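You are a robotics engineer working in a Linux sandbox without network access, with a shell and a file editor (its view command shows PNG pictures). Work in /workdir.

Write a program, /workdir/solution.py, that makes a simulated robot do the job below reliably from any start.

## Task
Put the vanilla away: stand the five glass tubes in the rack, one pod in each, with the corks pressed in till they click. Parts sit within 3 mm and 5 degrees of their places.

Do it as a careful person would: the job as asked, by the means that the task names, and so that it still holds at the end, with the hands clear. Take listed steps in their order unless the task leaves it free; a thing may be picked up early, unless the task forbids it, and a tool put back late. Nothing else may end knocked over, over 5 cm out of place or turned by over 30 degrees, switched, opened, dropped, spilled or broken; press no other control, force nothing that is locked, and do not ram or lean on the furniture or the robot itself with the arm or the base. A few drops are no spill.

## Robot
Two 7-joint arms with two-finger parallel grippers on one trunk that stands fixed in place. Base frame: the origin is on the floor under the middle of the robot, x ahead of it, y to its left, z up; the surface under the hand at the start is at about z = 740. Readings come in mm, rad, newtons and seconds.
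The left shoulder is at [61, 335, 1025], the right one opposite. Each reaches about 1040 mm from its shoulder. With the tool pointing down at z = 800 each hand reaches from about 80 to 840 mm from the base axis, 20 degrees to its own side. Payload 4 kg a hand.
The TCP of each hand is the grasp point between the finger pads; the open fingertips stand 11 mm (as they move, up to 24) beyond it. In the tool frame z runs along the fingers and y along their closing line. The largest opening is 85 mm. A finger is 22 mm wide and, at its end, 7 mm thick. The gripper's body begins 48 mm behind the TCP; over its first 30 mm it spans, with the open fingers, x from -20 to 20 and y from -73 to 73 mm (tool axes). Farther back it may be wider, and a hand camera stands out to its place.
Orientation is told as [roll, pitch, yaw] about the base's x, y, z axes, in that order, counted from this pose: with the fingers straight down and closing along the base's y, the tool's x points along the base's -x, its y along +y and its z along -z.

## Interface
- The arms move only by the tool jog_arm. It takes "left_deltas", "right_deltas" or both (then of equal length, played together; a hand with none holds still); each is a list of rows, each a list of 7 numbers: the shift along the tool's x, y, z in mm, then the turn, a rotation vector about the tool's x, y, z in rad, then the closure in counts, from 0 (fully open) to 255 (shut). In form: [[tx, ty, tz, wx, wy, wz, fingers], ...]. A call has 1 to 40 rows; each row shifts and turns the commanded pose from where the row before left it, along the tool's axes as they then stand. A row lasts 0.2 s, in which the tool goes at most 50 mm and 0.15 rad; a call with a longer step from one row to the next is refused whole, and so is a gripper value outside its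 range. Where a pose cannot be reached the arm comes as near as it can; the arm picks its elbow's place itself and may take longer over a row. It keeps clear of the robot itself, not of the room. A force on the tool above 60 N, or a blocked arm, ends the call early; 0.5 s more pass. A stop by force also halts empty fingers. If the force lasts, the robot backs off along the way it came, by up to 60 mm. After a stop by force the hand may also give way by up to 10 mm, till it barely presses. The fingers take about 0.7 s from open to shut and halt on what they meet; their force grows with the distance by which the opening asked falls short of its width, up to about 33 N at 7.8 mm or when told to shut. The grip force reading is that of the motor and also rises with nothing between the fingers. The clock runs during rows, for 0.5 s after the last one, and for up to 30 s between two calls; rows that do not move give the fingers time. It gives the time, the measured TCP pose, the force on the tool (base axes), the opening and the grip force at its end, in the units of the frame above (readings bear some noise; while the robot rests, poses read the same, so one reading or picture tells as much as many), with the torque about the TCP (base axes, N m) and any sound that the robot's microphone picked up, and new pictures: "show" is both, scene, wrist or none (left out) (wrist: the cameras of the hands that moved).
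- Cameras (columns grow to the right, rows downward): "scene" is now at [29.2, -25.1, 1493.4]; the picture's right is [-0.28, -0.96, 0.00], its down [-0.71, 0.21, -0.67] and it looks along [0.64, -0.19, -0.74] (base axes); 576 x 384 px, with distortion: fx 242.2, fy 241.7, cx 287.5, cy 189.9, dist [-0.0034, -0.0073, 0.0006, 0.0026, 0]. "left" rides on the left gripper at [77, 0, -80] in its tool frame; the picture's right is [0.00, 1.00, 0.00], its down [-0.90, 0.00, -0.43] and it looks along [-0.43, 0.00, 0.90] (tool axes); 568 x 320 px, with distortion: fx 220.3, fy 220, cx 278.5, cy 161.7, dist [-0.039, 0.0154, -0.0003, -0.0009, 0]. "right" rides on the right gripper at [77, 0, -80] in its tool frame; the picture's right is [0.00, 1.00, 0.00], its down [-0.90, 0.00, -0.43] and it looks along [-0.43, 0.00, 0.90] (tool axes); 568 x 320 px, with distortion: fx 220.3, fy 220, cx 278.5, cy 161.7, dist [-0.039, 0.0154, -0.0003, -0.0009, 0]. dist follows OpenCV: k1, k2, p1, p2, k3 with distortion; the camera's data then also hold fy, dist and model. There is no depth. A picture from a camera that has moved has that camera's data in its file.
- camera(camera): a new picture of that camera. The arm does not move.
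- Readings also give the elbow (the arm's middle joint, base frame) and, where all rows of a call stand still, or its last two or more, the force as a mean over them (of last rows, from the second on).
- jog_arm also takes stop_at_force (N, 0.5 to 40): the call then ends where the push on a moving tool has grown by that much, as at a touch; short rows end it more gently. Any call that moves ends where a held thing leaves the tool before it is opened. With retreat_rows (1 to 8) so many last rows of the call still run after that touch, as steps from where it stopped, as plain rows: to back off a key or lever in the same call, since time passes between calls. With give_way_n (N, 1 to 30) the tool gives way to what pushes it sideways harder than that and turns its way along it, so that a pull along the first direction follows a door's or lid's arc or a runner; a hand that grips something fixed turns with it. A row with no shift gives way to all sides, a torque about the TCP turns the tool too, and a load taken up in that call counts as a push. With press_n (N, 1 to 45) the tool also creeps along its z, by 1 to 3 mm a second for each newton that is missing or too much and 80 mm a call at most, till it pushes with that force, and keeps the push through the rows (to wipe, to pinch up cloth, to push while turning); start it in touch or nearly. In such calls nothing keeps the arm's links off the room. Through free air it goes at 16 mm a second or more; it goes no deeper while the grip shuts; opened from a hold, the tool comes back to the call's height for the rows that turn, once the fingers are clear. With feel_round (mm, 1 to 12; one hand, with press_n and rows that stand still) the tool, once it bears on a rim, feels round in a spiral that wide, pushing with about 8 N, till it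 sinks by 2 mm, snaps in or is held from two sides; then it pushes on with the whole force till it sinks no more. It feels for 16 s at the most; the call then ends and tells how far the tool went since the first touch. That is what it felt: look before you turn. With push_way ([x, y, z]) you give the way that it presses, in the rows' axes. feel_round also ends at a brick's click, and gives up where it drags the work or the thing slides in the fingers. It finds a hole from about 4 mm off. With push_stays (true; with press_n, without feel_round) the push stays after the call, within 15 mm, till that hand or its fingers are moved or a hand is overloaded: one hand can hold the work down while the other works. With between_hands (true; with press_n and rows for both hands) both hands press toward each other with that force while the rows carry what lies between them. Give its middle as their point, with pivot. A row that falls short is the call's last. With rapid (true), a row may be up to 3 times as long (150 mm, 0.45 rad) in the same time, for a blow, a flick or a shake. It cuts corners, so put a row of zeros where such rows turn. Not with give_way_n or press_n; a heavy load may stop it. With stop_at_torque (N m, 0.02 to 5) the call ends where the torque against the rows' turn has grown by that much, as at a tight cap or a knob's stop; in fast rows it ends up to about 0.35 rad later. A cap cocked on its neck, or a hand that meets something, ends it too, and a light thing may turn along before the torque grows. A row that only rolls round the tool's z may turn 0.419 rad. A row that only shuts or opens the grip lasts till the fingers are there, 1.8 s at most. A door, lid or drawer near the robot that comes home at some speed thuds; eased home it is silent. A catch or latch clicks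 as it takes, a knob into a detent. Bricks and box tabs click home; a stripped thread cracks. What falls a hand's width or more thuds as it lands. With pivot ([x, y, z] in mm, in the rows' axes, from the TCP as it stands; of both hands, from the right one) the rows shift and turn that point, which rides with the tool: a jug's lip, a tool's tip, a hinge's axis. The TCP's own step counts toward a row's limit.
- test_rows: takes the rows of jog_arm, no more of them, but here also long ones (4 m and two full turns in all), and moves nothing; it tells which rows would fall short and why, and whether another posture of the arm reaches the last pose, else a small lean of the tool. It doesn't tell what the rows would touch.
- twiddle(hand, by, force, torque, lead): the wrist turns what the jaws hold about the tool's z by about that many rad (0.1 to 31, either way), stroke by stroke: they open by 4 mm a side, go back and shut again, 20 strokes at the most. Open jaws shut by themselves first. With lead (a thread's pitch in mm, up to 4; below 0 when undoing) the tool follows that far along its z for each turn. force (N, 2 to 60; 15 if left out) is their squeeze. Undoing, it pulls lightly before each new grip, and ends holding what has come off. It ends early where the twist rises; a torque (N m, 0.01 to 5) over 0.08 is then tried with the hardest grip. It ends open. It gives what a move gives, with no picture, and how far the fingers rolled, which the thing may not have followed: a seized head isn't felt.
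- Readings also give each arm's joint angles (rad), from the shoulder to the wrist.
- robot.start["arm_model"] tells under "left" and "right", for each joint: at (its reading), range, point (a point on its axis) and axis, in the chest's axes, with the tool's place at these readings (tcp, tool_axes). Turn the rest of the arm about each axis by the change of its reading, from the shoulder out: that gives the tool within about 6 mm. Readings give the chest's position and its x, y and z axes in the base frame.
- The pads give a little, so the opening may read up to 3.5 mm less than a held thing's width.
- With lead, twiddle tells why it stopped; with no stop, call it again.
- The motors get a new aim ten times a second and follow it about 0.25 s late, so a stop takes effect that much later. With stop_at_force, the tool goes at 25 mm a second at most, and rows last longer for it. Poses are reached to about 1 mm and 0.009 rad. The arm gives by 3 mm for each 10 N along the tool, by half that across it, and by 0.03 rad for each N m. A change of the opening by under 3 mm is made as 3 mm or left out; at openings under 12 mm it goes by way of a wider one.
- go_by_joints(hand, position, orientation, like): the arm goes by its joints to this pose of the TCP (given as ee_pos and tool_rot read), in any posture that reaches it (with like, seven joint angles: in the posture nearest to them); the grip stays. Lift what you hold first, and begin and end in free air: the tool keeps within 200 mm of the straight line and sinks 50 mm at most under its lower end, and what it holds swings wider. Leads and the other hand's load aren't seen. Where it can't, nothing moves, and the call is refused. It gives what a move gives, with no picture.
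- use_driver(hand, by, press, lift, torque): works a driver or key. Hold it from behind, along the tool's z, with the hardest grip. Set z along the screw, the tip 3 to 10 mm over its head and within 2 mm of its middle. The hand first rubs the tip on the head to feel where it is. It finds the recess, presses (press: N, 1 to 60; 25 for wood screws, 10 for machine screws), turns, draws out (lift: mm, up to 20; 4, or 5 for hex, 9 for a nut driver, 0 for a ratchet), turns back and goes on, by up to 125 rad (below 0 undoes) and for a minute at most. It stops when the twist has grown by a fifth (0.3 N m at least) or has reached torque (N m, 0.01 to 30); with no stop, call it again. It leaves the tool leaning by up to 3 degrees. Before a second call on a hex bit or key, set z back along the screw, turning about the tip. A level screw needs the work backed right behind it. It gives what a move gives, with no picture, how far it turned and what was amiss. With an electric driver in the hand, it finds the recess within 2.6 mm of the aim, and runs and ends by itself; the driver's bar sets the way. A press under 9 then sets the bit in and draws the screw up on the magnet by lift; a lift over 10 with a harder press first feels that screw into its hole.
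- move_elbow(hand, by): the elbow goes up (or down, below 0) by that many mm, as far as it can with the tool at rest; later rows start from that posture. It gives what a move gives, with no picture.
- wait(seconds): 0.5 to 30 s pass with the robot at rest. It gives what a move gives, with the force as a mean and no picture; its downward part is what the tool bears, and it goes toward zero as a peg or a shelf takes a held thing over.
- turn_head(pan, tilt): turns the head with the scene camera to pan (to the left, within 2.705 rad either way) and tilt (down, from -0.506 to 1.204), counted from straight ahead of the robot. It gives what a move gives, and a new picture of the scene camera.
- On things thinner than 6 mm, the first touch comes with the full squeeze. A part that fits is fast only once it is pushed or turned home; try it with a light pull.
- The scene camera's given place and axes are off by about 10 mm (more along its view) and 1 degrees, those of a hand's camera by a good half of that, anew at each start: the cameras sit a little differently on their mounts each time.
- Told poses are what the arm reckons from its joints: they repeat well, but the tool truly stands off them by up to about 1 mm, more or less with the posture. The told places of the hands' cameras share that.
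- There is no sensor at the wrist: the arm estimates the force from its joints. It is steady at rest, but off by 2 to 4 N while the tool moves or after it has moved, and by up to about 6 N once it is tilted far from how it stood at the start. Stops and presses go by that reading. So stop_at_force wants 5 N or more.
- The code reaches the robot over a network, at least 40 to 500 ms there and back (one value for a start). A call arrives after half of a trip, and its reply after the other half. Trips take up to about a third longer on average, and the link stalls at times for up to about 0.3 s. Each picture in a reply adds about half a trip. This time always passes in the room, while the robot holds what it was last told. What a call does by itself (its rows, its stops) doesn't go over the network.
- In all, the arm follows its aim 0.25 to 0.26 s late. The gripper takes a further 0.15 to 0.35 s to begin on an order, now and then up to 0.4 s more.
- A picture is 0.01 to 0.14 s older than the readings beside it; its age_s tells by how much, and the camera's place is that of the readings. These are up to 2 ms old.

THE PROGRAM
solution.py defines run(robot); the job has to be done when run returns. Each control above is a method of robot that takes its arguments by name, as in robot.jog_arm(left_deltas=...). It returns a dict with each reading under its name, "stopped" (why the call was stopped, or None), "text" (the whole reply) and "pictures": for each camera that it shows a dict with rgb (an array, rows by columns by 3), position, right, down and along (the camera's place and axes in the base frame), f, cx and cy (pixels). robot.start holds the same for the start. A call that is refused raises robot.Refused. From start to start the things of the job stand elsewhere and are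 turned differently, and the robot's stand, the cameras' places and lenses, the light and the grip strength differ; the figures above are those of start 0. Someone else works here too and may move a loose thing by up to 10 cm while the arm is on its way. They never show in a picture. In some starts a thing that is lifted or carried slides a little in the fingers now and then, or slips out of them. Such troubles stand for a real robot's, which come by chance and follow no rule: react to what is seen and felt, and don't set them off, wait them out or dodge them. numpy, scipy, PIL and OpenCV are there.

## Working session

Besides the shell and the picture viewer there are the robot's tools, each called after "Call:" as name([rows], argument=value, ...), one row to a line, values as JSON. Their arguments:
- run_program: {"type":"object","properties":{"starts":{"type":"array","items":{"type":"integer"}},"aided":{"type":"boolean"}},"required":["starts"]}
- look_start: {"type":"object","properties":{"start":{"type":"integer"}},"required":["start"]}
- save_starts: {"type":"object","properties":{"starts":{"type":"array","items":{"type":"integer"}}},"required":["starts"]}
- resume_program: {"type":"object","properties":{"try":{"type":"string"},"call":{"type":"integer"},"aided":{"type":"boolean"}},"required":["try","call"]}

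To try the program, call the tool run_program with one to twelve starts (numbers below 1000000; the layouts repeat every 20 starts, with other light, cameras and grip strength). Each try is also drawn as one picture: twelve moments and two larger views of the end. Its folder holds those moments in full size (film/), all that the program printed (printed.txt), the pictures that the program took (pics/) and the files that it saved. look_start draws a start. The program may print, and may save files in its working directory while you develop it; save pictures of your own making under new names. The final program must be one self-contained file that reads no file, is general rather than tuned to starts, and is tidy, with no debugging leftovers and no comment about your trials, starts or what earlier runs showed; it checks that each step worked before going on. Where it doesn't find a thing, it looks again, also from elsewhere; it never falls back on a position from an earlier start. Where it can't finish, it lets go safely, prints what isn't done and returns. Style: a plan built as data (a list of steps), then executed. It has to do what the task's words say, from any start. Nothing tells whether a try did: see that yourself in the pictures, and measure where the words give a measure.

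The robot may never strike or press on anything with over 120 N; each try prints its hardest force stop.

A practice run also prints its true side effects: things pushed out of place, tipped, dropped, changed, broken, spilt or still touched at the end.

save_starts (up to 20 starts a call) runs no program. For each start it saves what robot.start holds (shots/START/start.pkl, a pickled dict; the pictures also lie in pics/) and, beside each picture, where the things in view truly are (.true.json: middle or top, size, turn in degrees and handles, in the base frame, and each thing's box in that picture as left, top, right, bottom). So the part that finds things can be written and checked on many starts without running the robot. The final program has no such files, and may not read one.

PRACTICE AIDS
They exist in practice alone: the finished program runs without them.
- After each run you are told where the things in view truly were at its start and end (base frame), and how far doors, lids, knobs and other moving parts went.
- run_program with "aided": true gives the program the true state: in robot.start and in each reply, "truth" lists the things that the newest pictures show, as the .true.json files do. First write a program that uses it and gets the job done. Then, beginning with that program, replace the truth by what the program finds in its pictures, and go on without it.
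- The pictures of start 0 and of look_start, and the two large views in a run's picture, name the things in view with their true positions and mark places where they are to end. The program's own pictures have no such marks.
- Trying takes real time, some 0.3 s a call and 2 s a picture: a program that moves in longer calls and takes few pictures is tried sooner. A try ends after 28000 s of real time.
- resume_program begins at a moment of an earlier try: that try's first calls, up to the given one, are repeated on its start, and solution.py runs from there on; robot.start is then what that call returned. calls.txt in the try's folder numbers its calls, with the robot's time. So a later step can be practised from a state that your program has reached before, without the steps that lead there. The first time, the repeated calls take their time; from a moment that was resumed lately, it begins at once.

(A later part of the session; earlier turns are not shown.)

Call:
run_program(starts=[0,3,5,7,8,10,11,14,16,19], aided=true)

```text
start 0: the program ran to its end; ended at 1614 s after 1029 calls; force stops 0; side effects: none; picture: runs/027_start0/film.png
truly, at the start (base frame, mm): tube rack middle [603.0, -55.0, 784.0], turned -84.0 degrees; glass tube middle [656.0, 382.0, 766.0], turned -97.0 degrees; whole vanilla pod middle [652.0, -252.0, 764.0], turned -91.0 degrees; glass tube middle [649.0, 326.0, 766.0], turned -97.0 degrees; whole vanilla pod middle [651.0, -300.0, 764.0], turned -91.0 degrees; glass tube middle [642.0, 271.0, 766.0], turned -97.0 degrees; whole vanilla pod middle [651.0, -348.0, 764.0], turned -91.0 degrees; glass tube middle [634.0, 215.0, 766.0], turned -97.0 degrees; whole vanilla pod middle [651.0, -396.0, 764.0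], turned -91.0 degrees; glass tube middle [627.0, 160.0, 766.0], turned -97.0 degrees; whole vanilla pod middle [650.0, -444.0, 764.0], turned -91.0 degrees; cork stopper middle [472.0, -213.0, 753.0], turned -22.0 degrees; cork stopper middle [427.0, -360.0, 753.0], turned 18.0 degrees; cork stopper middle [653.0, -523.0, 753.0], turned 52.0 degrees; cork stopper middle [482.0, -162.0, 753.0], turned -1.0 degrees; cork stopper middle [448.0, -276.0, 753.0], turned 121.0 degrees
truly, at the end (base frame, mm): tube rack middle [621.0, -62.0, 784.0], turned -92.0 degrees; glass tube middle [622.0, -62.0, 838.0], turned -137.0 degrees; whole vanilla pod middle [628.0, 31.0, 829.0], turned -50.0 degrees; glass tube middle [624.0, -13.0, 838.0], turned -136.0 degrees; whole vanilla pod middle [624.0, -18.0, 829.0], turned -47.0 degrees; glass tube middle [625.0, 35.0, 838.0], turned -136.0 degrees; whole vanilla pod middle [625.0, -66.0, 829.0], turned -46.0 degrees; glass tube middle [619.0, -157.0, 838.0], turned -146.0 degrees; whole vanilla pod middle [622.0, -154.0, 829.0], turned 42.0 degrees; glass tube middle [621.0, -110.0, 838.0], turned -137.0 degrees; whole vanilla pod middle [621.0, -114.0, 829.0], turned -49.0 degrees; cork stopper middle [618.0, -159.0, 924.0], turned 22.0 degrees; cork stopper middle [495.0, -96.0, 753.0], turned -76.0 degrees; cork stopper middle [653.0, -523.0, 753.0], turned 52.0 degrees; cork stopper middle [482.0, -162.0, 753.0], turned -1.0 degrees; cork stopper middle [448.0, -276.0, 753.0], turned 121.0 degrees
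   drop at [ 614. -165. 1048.]
   heard thud at call 418 put a pod in tube 2 lineup
   [call 419] put a pod in tube 2: the pod slipped out of the right hand
   [call 540] put a pod in tube 1: the pod is seen differently at each look
   [call 621] put a pod in tube 1: the pod has been moved
   [call 677] put a pod in tube 1: the right arm does not reach its pose with the elbow up
   [call 821] press the cork of tube 1 till it clicks: the cork is not felt where it should be
   [call 901] press the cork of tube 1 till it clicks: the cork met something 29 mm above its place
   [call 912] press the cork of tube 1 till it clicks: the cork met something 30 mm above its place
   [call 1017] press the cork of tube 1 till it clicks: the cork met something 28 mm above its place
   [call 1020] press the cork of tube 1 till it clicks: the rack is not where it was seen
Not done: press the cork of tube 1 till it clicks; set a cork in tube 2; press the cork of tube 2 till it clicks; set a cork in tube 3; press the cork of tube 3 till it clicks; set a cork in tube 4; press the cork of tube 4 till it clicks; set a cork in tube 5; press the cork of tube 5 till it clicks
calls 1029 time 1614.2 cpu 263

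start 3: the program ran to its end; ended at 1265 s after 854 calls; force stops 0; side effects: none; picture: runs/027_start3/film.png
truly, at the start (base frame, mm): tube rack middle [594.0, -46.0, 784.0], turned -94.0 degrees; glass tube middle [597.0, 377.0, 766.0], turned -84.0 degrees; whole vanilla pod middle [675.0, -240.0, 764.0], turned -87.0 degrees; glass tube middle [603.0, 321.0, 766.0], turned -84.0 degrees; whole vanilla pod middle [678.0, -288.0, 764.0], turned -87.0 degrees; glass tube middle [609.0, 266.0, 766.0], turned -84.0 degrees; whole vanilla pod middle [680.0, -336.0, 764.0], turned -87.0 degrees; glass tube middle [615.0, 210.0, 766.0], turned -84.0 degrees; whole vanilla pod middle [683.0, -384.0, 764.0], turned -87.0 degrees; glass tube middle [621.0, 154.0, 766.0], turned -84.0 degrees; whole vanilla pod middle [686.0, -432.0, 764.0], turned -87.0 degrees; cork stopper middle [499.0, -381.0, 753.0], turned -143.0 degrees; cork stopper middle [483.0, -101.0, 753.0], turned -119.0 degrees; cork stopper middle [640.0, -510.0, 753.0], turned 128.0 degrees; cork stopper middle [720.0, -119.0, 753.0], turned -95.0 degrees; cork stopper middle [433.0, -209.0, 753.0], turned -144.0 degrees
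truly, at the end (base frame, mm): tube rack middle [594.0, -46.0, 784.0], turned -94.0 degrees; glass tube middle [591.0, -94.0, 838.0], turned -141.0 degrees; whole vanilla pod middle [601.0, 46.0, 829.0], turned -49.0 degrees; glass tube middle [594.0, -46.0, 838.0], turned -140.0 degrees; whole vanilla pod middle [597.0, -2.0, 829.0], turned -49.0 degrees; glass tube middle [597.0, 2.0, 838.0], turned -139.0 degrees; whole vanilla pod middle [598.0, -49.0, 829.0], turned -49.0 degrees; glass tube middle [586.0, -141.0, 838.0], turned -142.0 degrees; whole vanilla pod middle [584.0, -138.0, 829.0], turned 136.0 degrees; glass tube middle [601.0, 50.0, 838.0], turned -141.0 degrees; whole vanilla pod middle [593.0, -98.0, 829.0], turned -49.0 degrees; cork stopper middle [586.0, -141.0, 920.0], turned -102.0 degrees; cork stopper middle [598.0, 2.0, 920.0], turned 54.0 degrees; cork stopper middle [594.0, -46.0, 920.0], turned 169.0 degrees; cork stopper middle [601.0, 50.0, 920.0], turned -59.0 degrees; cork stopper middle [591.0, -94.0, 920.0], turned -104.0 degrees
   drop at [ 629. -219. 1048.]
   heard thud at call 418 put a pod in tube 2 lineup
   [call 419] put a pod in tube 2: the pod slipped out of the right hand
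   drop at [ 563.  -30. 1003.]
   heard thud at call 684 set a cork in tube 4 lineup
   [call 685] set a cork in tube 4: the cork slipped out of the right hand
   [call 765] set a cork in tube 4: the cork had to be set down to be taken anew
All five tubes are filled and corked.
calls 854 time 1264.7 cpu 164

start 5: the program ran to its end; ended at 1244 s after 844 calls; force stops 0; side effects: none; picture: runs/027_start5/film.png
truly, at the start (base frame, mm): tube rack middle [648.0, 60.0, 784.0], turned -90.0 degrees; glass tube middle [664.0, 481.0, 766.0], turned -79.0 degrees; whole vanilla pod middle [698.0, -150.0, 764.0], turned -90.0 degrees; glass tube middle [675.0, 426.0, 766.0], turned -79.0 degrees; whole vanilla pod middle [698.0, -198.0, 764.0], turned -90.0 degrees; glass tube middle [685.0, 371.0, 766.0], turned -79.0 degrees; whole vanilla pod middle [698.0, -246.0, 764.0], turned -90.0 degrees; glass tube middle [695.0, 316.0, 766.0], turned -79.0 degrees; whole vanilla pod middle [698.0, -294.0, 764.0], turned -90.0 degrees; glass tube middle [706.0, 261.0, 766.0], turned -79.0 degrees; whole vanilla pod middle [698.0, -342.0, 764.0], turned -90.0 degrees; cork stopper middle [587.0, -413.0, 753.0], turned -96.0 degrees; cork stopper middle [635.0, -410.0, 753.0], turned -124.0 degrees; cork stopper middle [549.0, -294.0, 763.0], turned 78.0 degrees; cork stopper middle [720.0, -104.0, 753.0], turned -73.0 degrees; cork stopper middle [758.0, -410.0, 753.0], turned -45.0 degrees
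truly, at the end (base frame, mm): tube rack middle [648.0, 61.0, 784.0], turned -90.0 degrees; glass tube middle [648.0, 61.0, 838.0], turned -137.0 degrees; whole vanilla pod middle [645.0, 154.0, 829.0], turned -57.0 degrees; glass tube middle [647.0, -35.0, 838.0], turned -138.0 degrees; whole vanilla pod middle [651.0, 106.0, 829.0], turned -45.0 degrees; glass tube middle [648.0, 13.0, 838.0], turned -137.0 degrees; whole vanilla pod middle [651.0, 58.0, 829.0], turned -48.0 degrees; glass tube middle [648.0, 109.0, 838.0], turned -136.0 degrees; whole vanilla pod middle [646.0, -34.0, 829.0], turned 140.0 degrees; glass tube middle [647.0, 157.0, 838.0], turned -138.0 degrees; whole vanilla pod middle [648.0, 9.0, 829.0], turned -60.0 degrees; cork stopper middle [648.0, 13.0, 920.0], turned -51.0 degrees; cork stopper middle [647.0, 157.0, 920.0], turned 160.0 degrees; cork stopper middle [647.0, -35.0, 920.0], turned 123.0 degrees; cork stopper middle [648.0, 61.0, 920.0], turned -119.0 degrees; cork stopper middle [648.0, 109.0, 920.0], turned 0.0 degrees
   [call 188] stand a tube in hole 3: the left arm does not reach its pose with the elbow up
   drop at [ 672. -163. 1049.]
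   heard thud at call 432 put a pod in tube 2 lineup
   [call 433] put a pod in tube 2: the pod slipped out of the right hand
   drop at [ 635. -280. 1004.]
   heard thud at call 695 set a cork in tube 4 lineup
   [call 696] set a cork in tube 4: the cork slipped out of the right hand
All five tubes are filled and corked.
calls 844 time 1244.0 cpu 149

start 7: the program ran to its end; ended at 1404 s after 916 calls; force stops 0; side effects: none; picture: runs/027_start7/film.png
truly, at the start (base frame, mm): tube rack middle [550.0, 49.0, 784.0], turned -104.0 degrees; glass tube middle [571.0, 473.0, 766.0], turned -94.0 degrees; whole vanilla pod middle [598.0, -150.0, 764.0], turned -90.0 degrees; glass tube middle [567.0, 417.0, 766.0], turned -94.0 degrees; whole vanilla pod middle [598.0, -198.0, 764.0], turned -90.0 degrees; glass tube middle [563.0, 361.0, 766.0], turned -94.0 degrees; whole vanilla pod middle [598.0, -246.0, 764.0], turned -90.0 degrees; glass tube middle [558.0, 305.0, 766.0], turned -94.0 degrees; whole vanilla pod middle [598.0, -294.0, 764.0], turned -90.0 degrees; glass tube middle [554.0, 250.0, 766.0], turned -94.0 degrees; whole vanilla pod middle [598.0, -342.0, 764.0], turned -90.0 degrees; cork stopper middle [433.0, -87.0, 753.0], turned -6.0 degrees; cork stopper middle [463.0, -413.0, 753.0], turned 157.0 degrees; cork stopper middle [417.0, 37.0, 753.0], turned -123.0 degrees; cork stopper middle [539.0, -409.0, 753.0], turned -27.0 degrees; cork stopper middle [386.0, -229.0, 753.0], turned 14.0 degrees
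truly, at the end (base frame, mm): tube rack middle [550.0, 49.0, 784.0], turned -104.0 degrees; glass tube middle [551.0, 49.0, 838.0], turned -154.0 degrees; whole vanilla pod middle [573.0, 137.0, 829.0], turned -57.0 degrees; glass tube middle [526.0, -44.0, 838.0], turned -152.0 degrees; whole vanilla pod middle [566.0, 94.0, 829.0], turned -63.0 degrees; glass tube middle [563.0, 96.0, 838.0], turned -139.0 degrees; whole vanilla pod middle [549.0, 45.0, 829.0], turned -60.0 degrees; glass tube middle [539.0, 3.0, 838.0], turned -150.0 degrees; whole vanilla pod middle [529.0, -47.0, 829.0], turned -23.0 degrees; glass tube middle [574.0, 142.0, 838.0], turned -150.0 degrees; whole vanilla pod middle [541.0, -1.0, 829.0], turned -42.0 degrees; cork stopper middle [526.0, -44.0, 920.0], turned -35.0 degrees; cork stopper middle [551.0, 49.0, 920.0], turned -173.0 degrees; cork stopper middle [539.0, 3.0, 920.0], turned 177.0 degrees; cork stopper middle [539.0, -409.0, 753.0], turned -27.0 degrees; cork stopper middle [386.0, -229.0, 753.0], turned 14.0 degrees
   drop at [ 566. -118. 1048.]
   heard thud at call 412 put a pod in tube 2 lineup
   [call 413] put a pod in tube 2: the pod slipped out of the right hand
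   [call 671] set a cork in tube 4: the cork is not where it was seen
   [call 740] set a cork in tube 4: the cork is not where it was seen
   [call 791] set a cork in tube 4: no cork was found that can be taken
   [call 859] set a cork in tube 4: the cork is not where it was seen
   [call 914] set a cork in tube 4: the cork is not where it was seen
Not done: set a cork in tube 4; press the cork of tube 4 till it clicks; set a cork in tube 5; press the cork of tube 5 till it clicks
calls 916 time 1403.8 cpu 207

start 8: the program ran to its end; ended at 1220 s after 802 calls; force stops 0; side effects: none; picture: runs/027_start8/film.png
truly, at the start (base frame, mm): tube rack middle [601.0, -38.0, 784.0], turned -95.0 degrees; glass tube middle [592.0, 383.0, 766.0], turned -89.0 degrees; whole vanilla pod middle [632.0, -258.0, 764.0], turned -93.0 degrees; glass tube middle [594.0, 327.0, 766.0], turned -89.0 degrees; whole vanilla pod middle [629.0, -306.0, 764.0], turned -93.0 degrees; glass tube middle [595.0, 271.0, 766.0], turned -89.0 degrees; whole vanilla pod middle [627.0, -354.0, 764.0], turned -93.0 degrees; glass tube middle [596.0, 215.0, 766.0], turned -89.0 degrees; whole vanilla pod middle [625.0, -402.0, 764.0], turned -93.0 degrees; glass tube middle [598.0, 159.0, 766.0], turned -89.0 degrees; whole vanilla pod middle [623.0, -449.0, 764.0], turned -93.0 degrees; cork stopper middle [481.0, -487.0, 753.0], turned -38.0 degrees; cork stopper middle [425.0, -44.0, 753.0], turned 22.0 degrees; cork stopper middle [694.0, -187.0, 753.0], turned -84.0 degrees; cork stopper middle [473.0, -233.0, 763.0], turned 78.0 degrees; cork stopper middle [414.0, -170.0, 753.0], turned -104.0 degrees
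truly, at the end (base frame, mm): tube rack middle [601.0, -38.0, 784.0], turned -95.0 degrees; glass tube middle [597.0, -85.0, 838.0], turned -145.0 degrees; whole vanilla pod middle [610.0, 55.0, 829.0], turned -50.0 degrees; glass tube middle [593.0, -133.0, 838.0], turned -137.0 degrees; whole vanilla pod middle [606.0, 7.0, 829.0], turned -53.0 degrees; glass tube middle [601.0, -37.0, 838.0], turned -143.0 degrees; whole vanilla pod middle [604.0, -41.0, 829.0], turned -53.0 degrees; glass tube middle [606.0, 11.0, 838.0], turned -144.0 degrees; whole vanilla pod middle [596.0, -89.0, 829.0], turned -50.0 degrees; glass tube middle [609.0, 58.0, 838.0], turned -140.0 degrees; whole vanilla pod middle [593.0, -137.0, 829.0], turned -50.0 degrees; cork stopper middle [593.0, -133.0, 920.0], turned -88.0 degrees; cork stopper middle [606.0, 11.0, 920.0], turned 86.0 degrees; cork stopper middle [601.0, -37.0, 920.0], turned -44.0 degrees; cork stopper middle [597.0, -85.0, 920.0], turned 118.0 degrees; cork stopper middle [609.0, 58.0, 920.0], turned -64.0 degrees
   drop at [ 645. -385. 1048.]
   heard thud at call 404 put a pod in tube 2 lineup
   [call 405] put a pod in tube 2: the pod slipped out of the right hand
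   drop at [541. -10. 983.]
   heard thud at call 681 set a cork in tube 4 lineup
   [call 682] set a cork in tube 4: the cork slipped out of the right hand
All five tubes are filled and corked.
calls 802 time 1220.1 cpu 149

start 10: the program ran to its end; ended at 1210 s after 775 calls; force stops 0; side effects: none; picture: runs/027_start10/film.png
truly, at the start (base frame, mm): tube rack middle [540.0, -54.0, 784.0], turned -89.0 degrees; glass tube middle [561.0, 380.0, 766.0], turned -81.0 degrees; whole vanilla pod middle [604.0, -247.0, 764.0], turned -91.0 degrees; glass tube middle [570.0, 324.0, 766.0], turned -81.0 degrees; whole vanilla pod middle [604.0, -295.0, 764.0], turned -91.0 degrees; glass tube middle [579.0, 269.0, 766.0], turned -81.0 degrees; whole vanilla pod middle [603.0, -343.0, 764.0], turned -91.0 degrees; glass tube middle [588.0, 214.0, 766.0], turned -81.0 degrees; whole vanilla pod middle [602.0, -391.0, 764.0], turned -91.0 degrees; glass tube middle [597.0, 159.0, 766.0], turned -81.0 degrees; whole vanilla pod middle [602.0, -439.0, 764.0], turned -91.0 degrees; cork stopper middle [496.0, -336.0, 763.0], turned -38.0 degrees; cork stopper middle [628.0, -163.0, 753.0], turned -97.0 degrees; cork stopper middle [422.0, -332.0, 753.0], turned -81.0 degrees; cork stopper middle [436.0, -174.0, 753.0], turned -21.0 degrees; cork stopper middle [423.0, -513.0, 753.0], turned 23.0 degrees
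truly, at the end (base frame, mm): tube rack middle [540.0, -54.0, 784.0], turned -89.0 degrees; glass tube middle [541.0, -54.0, 838.0], turned -136.0 degrees; whole vanilla pod middle [539.0, 37.0, 829.0], turned -44.0 degrees; glass tube middle [542.0, -150.0, 838.0], turned -139.0 degrees; whole vanilla pod middle [543.0, -10.0, 829.0], turned -49.0 degrees; glass tube middle [540.0, -7.0, 838.0], turned -142.0 degrees; whole vanilla pod middle [541.0, -57.0, 829.0], turned -93.0 degrees; glass tube middle [539.0, 42.0, 838.0], turned -143.0 degrees; whole vanilla pod middle [544.0, -151.0, 828.0], turned -37.0 degrees; glass tube middle [541.0, -102.0, 838.0], turned -135.0 degrees; whole vanilla pod middle [544.0, -105.0, 829.0], turned -37.0 degrees; cork stopper middle [542.0, -150.0, 920.0], turned 8.0 degrees; cork stopper middle [541.0, -54.0, 920.0], turned -81.0 degrees; cork stopper middle [541.0, -102.0, 920.0], turned -35.0 degrees; cork stopper middle [539.0, 42.0, 920.0], turned 24.0 degrees; cork stopper middle [540.0, -7.0, 920.0], turned -109.0 degrees
   drop at [ 623. -378. 1048.]
   heard thud at call 400 put a pod in tube 2 lineup
   [call 401] put a pod in tube 2: the pod slipped out of the right hand
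   drop at [ 479. -261. 1003.]
   heard thud at call 649 set a cork in tube 4 lineup
   [call 650] set a cork in tube 4: the cork slipped out of the right hand
All five tubes are filled and corked.
calls 775 time 1209.9 cpu 150

start 11: the program ran to its end; ended at 1390 s after 738 calls; force stops 0; side effects: none; picture: runs/027_start11/film.png
truly, at the start (base frame, mm): tube rack middle [565.0, 2.0, 784.0], turned -90.0 degrees; glass tube middle [575.0, 436.0, 766.0], turned -94.0 degrees; whole vanilla pod middle [627.0, -195.0, 764.0], turned -88.0 degrees; glass tube middle [571.0, 380.0, 766.0], turned -94.0 degrees; whole vanilla pod middle [629.0, -243.0, 764.0], turned -88.0 degrees; glass tube middle [567.0, 325.0, 766.0], turned -94.0 degrees; whole vanilla pod middle [630.0, -291.0, 764.0], turned -88.0 degrees; glass tube middle [563.0, 269.0, 766.0], turned -94.0 degrees; whole vanilla pod middle [632.0, -338.0, 764.0], turned -88.0 degrees; glass tube middle [559.0, 213.0, 766.0], turned -94.0 degrees; whole vanilla pod middle [634.0, -386.0, 764.0], turned -88.0 degrees; cork stopper middle [656.0, -18.0, 753.0], turned -149.0 degrees; cork stopper middle [649.0, -89.0, 753.0], turned 99.0 degrees; cork stopper middle [614.0, -448.0, 753.0], turned -179.0 degrees; cork stopper middle [391.0, -174.0, 753.0], turned -38.0 degrees; cork stopper middle [529.0, -422.0, 763.0], turned -54.0 degrees
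truly, at the end (base frame, mm): tube rack middle [565.0, 2.0, 784.0], turned -90.0 degrees; glass tube middle [565.0, 2.0, 838.0], turned -149.0 degrees; whole vanilla pod middle [567.0, 94.0, 829.0], turned -44.0 degrees; glass tube middle [565.0, -93.0, 838.0], turned -134.0 degrees; whole vanilla pod middle [568.0, 47.0, 829.0], turned -45.0 degrees; glass tube middle [564.0, 51.0, 838.0], turned -134.0 degrees; whole vanilla pod middle [566.0, -3.0, 829.0], turned -45.0 degrees; glass tube middle [565.0, 98.0, 838.0], turned -135.0 degrees; whole vanilla pod middle [623.0, -134.0, 749.0], turned -90.0 degrees; glass tube middle [566.0, -46.0, 838.0], turned -141.0 degrees; whole vanilla pod middle [568.0, -50.0, 829.0], turned -44.0 degrees; cork stopper middle [656.0, -18.0, 753.0], turned -149.0 degrees; cork stopper middle [649.0, -89.0, 753.0], turned 99.0 degrees; cork stopper middle [614.0, -448.0, 753.0], turned -179.0 degrees; cork stopper middle [391.0, -174.0, 753.0], turned -38.0 degrees; cork stopper middle [529.0, -422.0, 763.0], turned -54.0 degrees
   drop at [ 572.  -97. 1048.]
   heard thud at call 402 put a pod in tube 2 lineup
   [call 403] put a pod in tube 2: the pod slipped out of the right hand
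   [call 505] put a pod in tube 1: the pod has been moved
   [call 555] put a pod in tube 1: the pod can't be taken where it lies
   [call 610] put a pod in tube 1: the pod can't be taken where it lies
   [call 682] put a pod in tube 1: the pod is not where it was seen
   [call 736] put a pod in tube 1: the pod can't be taken where it lies
Not done: put a pod in tube 1; set a cork in tube 1; press the cork of tube 1 till it clicks; set a cork in tube 2; press the cork of tube 2 till it clicks; set a cork in tube 3; press the cork of tube 3 till it clicks; set a cork in tube 4; press the cork of tube 4 till it clicks; set a cork in tube 5; press the cork of tube 5 till it clicks
calls 738 time 1389.9 cpu 245

start 14: the program ran to its end; ended at 1562 s after 860 calls; force stops 0; side effects: none; picture: runs/027_start14/film.png
truly, at the start (base frame, mm): tube rack middle [604.0, 116.0, 784.0], turned -90.0 degrees; glass tube middle [632.0, 538.0, 766.0], turned -96.0 degrees; whole vanilla pod middle [676.0, -92.0, 764.0], turned -92.0 degrees; glass tube middle [626.0, 482.0, 766.0], turned -96.0 degrees; whole vanilla pod middle [674.0, -140.0, 764.0], turned -92.0 degrees; glass tube middle [621.0, 427.0, 766.0], turned -96.0 degrees; whole vanilla pod middle [672.0, -188.0, 764.0], turned -92.0 degrees; glass tube middle [615.0, 371.0, 766.0], turned -96.0 degrees; whole vanilla pod middle [671.0, -236.0, 764.0], turned -92.0 degrees; glass tube middle [609.0, 315.0, 766.0], turned -96.0 degrees; whole vanilla pod middle [669.0, -284.0, 764.0], turned -92.0 degrees; cork stopper middle [457.0, 3.0, 753.0], turned 122.0 degrees; cork stopper middle [705.0, 106.0, 753.0], turned 102.0 degrees; cork stopper middle [415.0, -230.0, 753.0], turned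 70.0 degrees; cork stopper middle [456.0, 68.0, 753.0], turned -106.0 degrees; cork stopper middle [488.0, -117.0, 753.0], turned -79.0 degrees
truly, at the end (base frame, mm): tube rack middle [605.0, 116.0, 784.0], turned -90.0 degrees; glass tube middle [604.0, 117.0, 838.0], turned -136.0 degrees; whole vanilla pod middle [606.0, 208.0, 829.0], turned -56.0 degrees; glass tube middle [605.0, 164.0, 838.0], turned -134.0 degrees; whole vanilla pod middle [604.0, 163.0, 829.0], turned -43.0 degrees; glass tube middle [605.0, 21.0, 838.0], turned -134.0 degrees; whole vanilla pod middle [607.0, 113.0, 829.0], turned -47.0 degrees; glass tube middle [605.0, 69.0, 838.0], turned -133.0 degrees; whole vanilla pod middle [604.0, 66.0, 829.0], turned -42.0 degrees; glass tube middle [604.0, 212.0, 838.0], turned -137.0 degrees; whole vanilla pod middle [608.0, 18.0, 829.0], turned -43.0 degrees; cork stopper middle [605.0, 164.0, 920.0], turned -142.0 degrees; cork stopper middle [604.0, 117.0, 920.0], turned 87.0 degrees; cork stopper middle [604.0, 212.0, 920.0], turned 145.0 degrees; cork stopper middle [605.0, 69.0, 920.0], turned -152.0 degrees; cork stopper middle [605.0, 21.0, 920.0], turned -34.0 degrees
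   drop at [ 694. -236. 1048.]
   heard thud at call 407 put a pod in tube 2 lineup
   [call 408] put a pod in tube 2: the pod slipped out of the right hand
   [call 553] set a cork in tube 1: the cork has been moved
   drop at [ 511.  -22. 1004.]
   heard thud at call 731 set a cork in tube 4 lineup
   [call 732] set a cork in tube 4: the cork slipped out of the right hand
All five tubes are filled and corked.
calls 860 time 1562.0 cpu 166

start 16: the program ran to its end; ended at 1242 s after 866 calls; force stops 0; side effects: none; picture: runs/027_start16/film.png
truly, at the start (base frame, mm): tube rack middle [657.0, 58.0, 784.0], turned -98.0 degrees; glass tube middle [663.0, 477.0, 766.0], turned -84.0 degrees; whole vanilla pod middle [721.0, -147.0, 764.0], turned -92.0 degrees; glass tube middle [668.0, 421.0, 766.0], turned -84.0 degrees; whole vanilla pod middle [719.0, -195.0, 764.0], turned -92.0 degrees; glass tube middle [674.0, 366.0, 766.0], turned -84.0 degrees; whole vanilla pod middle [717.0, -243.0, 764.0], turned -92.0 degrees; glass tube middle [679.0, 310.0, 766.0], turned -84.0 degrees; whole vanilla pod middle [715.0, -291.0, 764.0], turned -92.0 degrees; glass tube middle [684.0, 254.0, 766.0], turned -84.0 degrees; whole vanilla pod middle [714.0, -339.0, 764.0], turned -92.0 degrees; cork stopper middle [499.0, 117.0, 753.0], turned -168.0 degrees; cork stopper middle [491.0, -69.0, 753.0], turned 95.0 degrees; cork stopper middle [464.0, -300.0, 753.0], turned 177.0 degrees; cork stopper middle [607.0, -143.0, 763.0], turned 119.0 degrees; cork stopper middle [625.0, -403.0, 753.0], turned 102.0 degrees
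truly, at the end (base frame, mm): tube rack middle [657.0, 58.0, 784.0], turned -98.0 degrees; glass tube middle [657.0, 58.0, 838.0], turned -144.0 degrees; whole vanilla pod middle [670.0, 149.0, 829.0], turned -53.0 degrees; glass tube middle [664.0, 105.0, 838.0], turned -144.0 degrees; whole vanilla pod middle [668.0, 104.0, 829.0], turned -66.0 degrees; glass tube middle [650.0, 12.0, 838.0], turned -152.0 degrees; whole vanilla pod middle [658.0, 56.0, 829.0], turned -69.0 degrees; glass tube middle [671.0, 153.0, 838.0], turned -144.0 degrees; whole vanilla pod middle [642.0, -35.0, 829.0], turned 131.0 degrees; glass tube middle [642.0, -37.0, 838.0], turned -145.0 degrees; whole vanilla pod middle [651.0, 7.0, 829.0], turned -54.0 degrees; cork stopper middle [657.0, 58.0, 920.0], turned 139.0 degrees; cork stopper middle [664.0, 105.0, 920.0], turned -157.0 degrees; cork stopper middle [671.0, 153.0, 920.0], turned 34.0 degrees; cork stopper middle [643.0, -37.0, 920.0], turned 160.0 degrees; cork stopper middle [650.0, 12.0, 920.0], turned 139.0 degrees
   drop at [ 677. -178. 1048.]
   heard thud, thud at call 418 put a pod in tube 2 lineup
   [call 419] put a pod in tube 2: the pod slipped out of the right hand
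   drop at [ 591.   35. 1002.]
   heard thud at call 695 set a cork in tube 4 lineup
   [call 696] set a cork in tube 4: the cork slipped out of the right hand
All five tubes are filled and corked.
calls 866 time 1242.4 cpu 149

start 19: the program ran to its end; ended at 1362 s after 902 calls; force stops 0; side effects: none; picture: runs/027_start19/film.png
truly, at the start (base frame, mm): tube rack middle [553.0, -94.0, 784.0], turned -85.0 degrees; glass tube middle [556.0, 318.0, 766.0], turned -94.0 degrees; whole vanilla pod middle [598.0, -300.0, 764.0], turned -90.0 degrees; glass tube middle [552.0, 262.0, 766.0], turned -94.0 degrees; whole vanilla pod middle [598.0, -348.0, 764.0], turned -90.0 degrees; glass tube middle [548.0, 206.0, 766.0], turned -94.0 degrees; whole vanilla pod middle [598.0, -396.0, 764.0], turned -90.0 degrees; glass tube middle [544.0, 150.0, 766.0], turned -94.0 degrees; whole vanilla pod middle [598.0, -444.0, 764.0], turned -90.0 degrees; glass tube middle [540.0, 94.0, 766.0], turned -94.0 degrees; whole vanilla pod middle [598.0, -492.0, 764.0], turned -90.0 degrees; cork stopper middle [642.0, -44.0, 753.0], turned -14.0 degrees; cork stopper middle [688.0, -251.0, 753.0], turned -150.0 degrees; cork stopper middle [665.0, -159.0, 753.0], turned -33.0 degrees; cork stopper middle [536.0, -546.0, 753.0], turned 45.0 degrees; cork stopper middle [432.0, -244.0, 753.0], turned -94.0 degrees
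truly, at the end (base frame, mm): tube rack middle [553.0, -94.0, 784.0], turned -85.0 degrees; glass tube middle [553.0, -94.0, 838.0], turned -130.0 degrees; whole vanilla pod middle [544.0, -2.0, 829.0], turned -45.0 degrees; glass tube middle [549.0, -46.0, 838.0], turned -131.0 degrees; whole vanilla pod middle [550.0, -51.0, 829.0], turned -40.0 degrees; glass tube middle [558.0, -142.0, 838.0], turned -134.0 degrees; whole vanilla pod middle [557.0, -97.0, 829.0], turned -40.0 degrees; glass tube middle [561.0, -190.0, 838.0], turned -132.0 degrees; whole vanilla pod middle [558.0, -146.0, 829.0], turned -39.0 degrees; glass tube middle [545.0, 1.0, 838.0], turned -129.0 degrees; whole vanilla pod middle [564.0, -191.0, 829.0], turned -40.0 degrees; cork stopper middle [561.0, -190.0, 920.0], turned 5.0 degrees; cork stopper middle [545.0, 1.0, 920.0], turned 150.0 degrees; cork stopper middle [549.0, -46.0, 920.0], turned 116.0 degrees; cork stopper middle [553.0, -94.0, 920.0], turned 5.0 degrees; cork stopper middle [558.0, -142.0, 920.0], turned 16.0 degrees
   drop at [ 583. -286. 1049.]
   heard thud at call 415 put a pod in tube 2 lineup
   [call 416] put a pod in tube 2: the pod slipped out of the right hand
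   drop at [ 627. -126. 1003.]
   heard thud at call 691 set a cork in tube 4 lineup
   [call 692] set a cork in tube 4: the cork slipped out of the right hand
   [call 808] set a cork in tube 5: the cork is not where it was seen
All five tubes are filled and corked.
calls 902 time 1362.3 cpu 174
```

```bash
cd /workdir && ls && cat build.sh && ls runs | tail -30 && wc -l src/*.py
```

```text
build.sh
dev
out
pics
runs
shots
solution.py
src
src_012
src_022
src_023
src_027
src_v1
start0
tools
#!/bin/sh
# build.sh [dev]: joins the sources to solution.py; "dev" appends the logging wrapper
cd /workdir && cat src/[a-w]_*.py > solution.py && [ "$1" = dev ] && cat dev/spy.py >> solution.py
python -m pyflakes solution.py 2>/dev/null; python -c "import ast;ast.parse(open('/workdir/solution.py').read())" && wc -l /workdir/solution.py
024_start100
024_start104
025_start1
025_start12
025_start13
025_start17
025_start2
025_start4
025_start6
025_start9
026_start1
026_start12
026_start13
026_start15
026_start17
026_start18
026_start2
026_start4
026_start6
026_start9
027_start0
027_start10
027_start11
027_start14
027_start16
027_start19
027_start3
027_start5
027_start7
027_start8
   84 src/a_geometry.py
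  184 src/b_things.py
  276 src/c_arm.py
  143 src/d_view.py
  194 src/e_find.py
  178 src/f_scene.py
  129 src/g_grasp.py
  376 src/h_job.py
 1564 total
```

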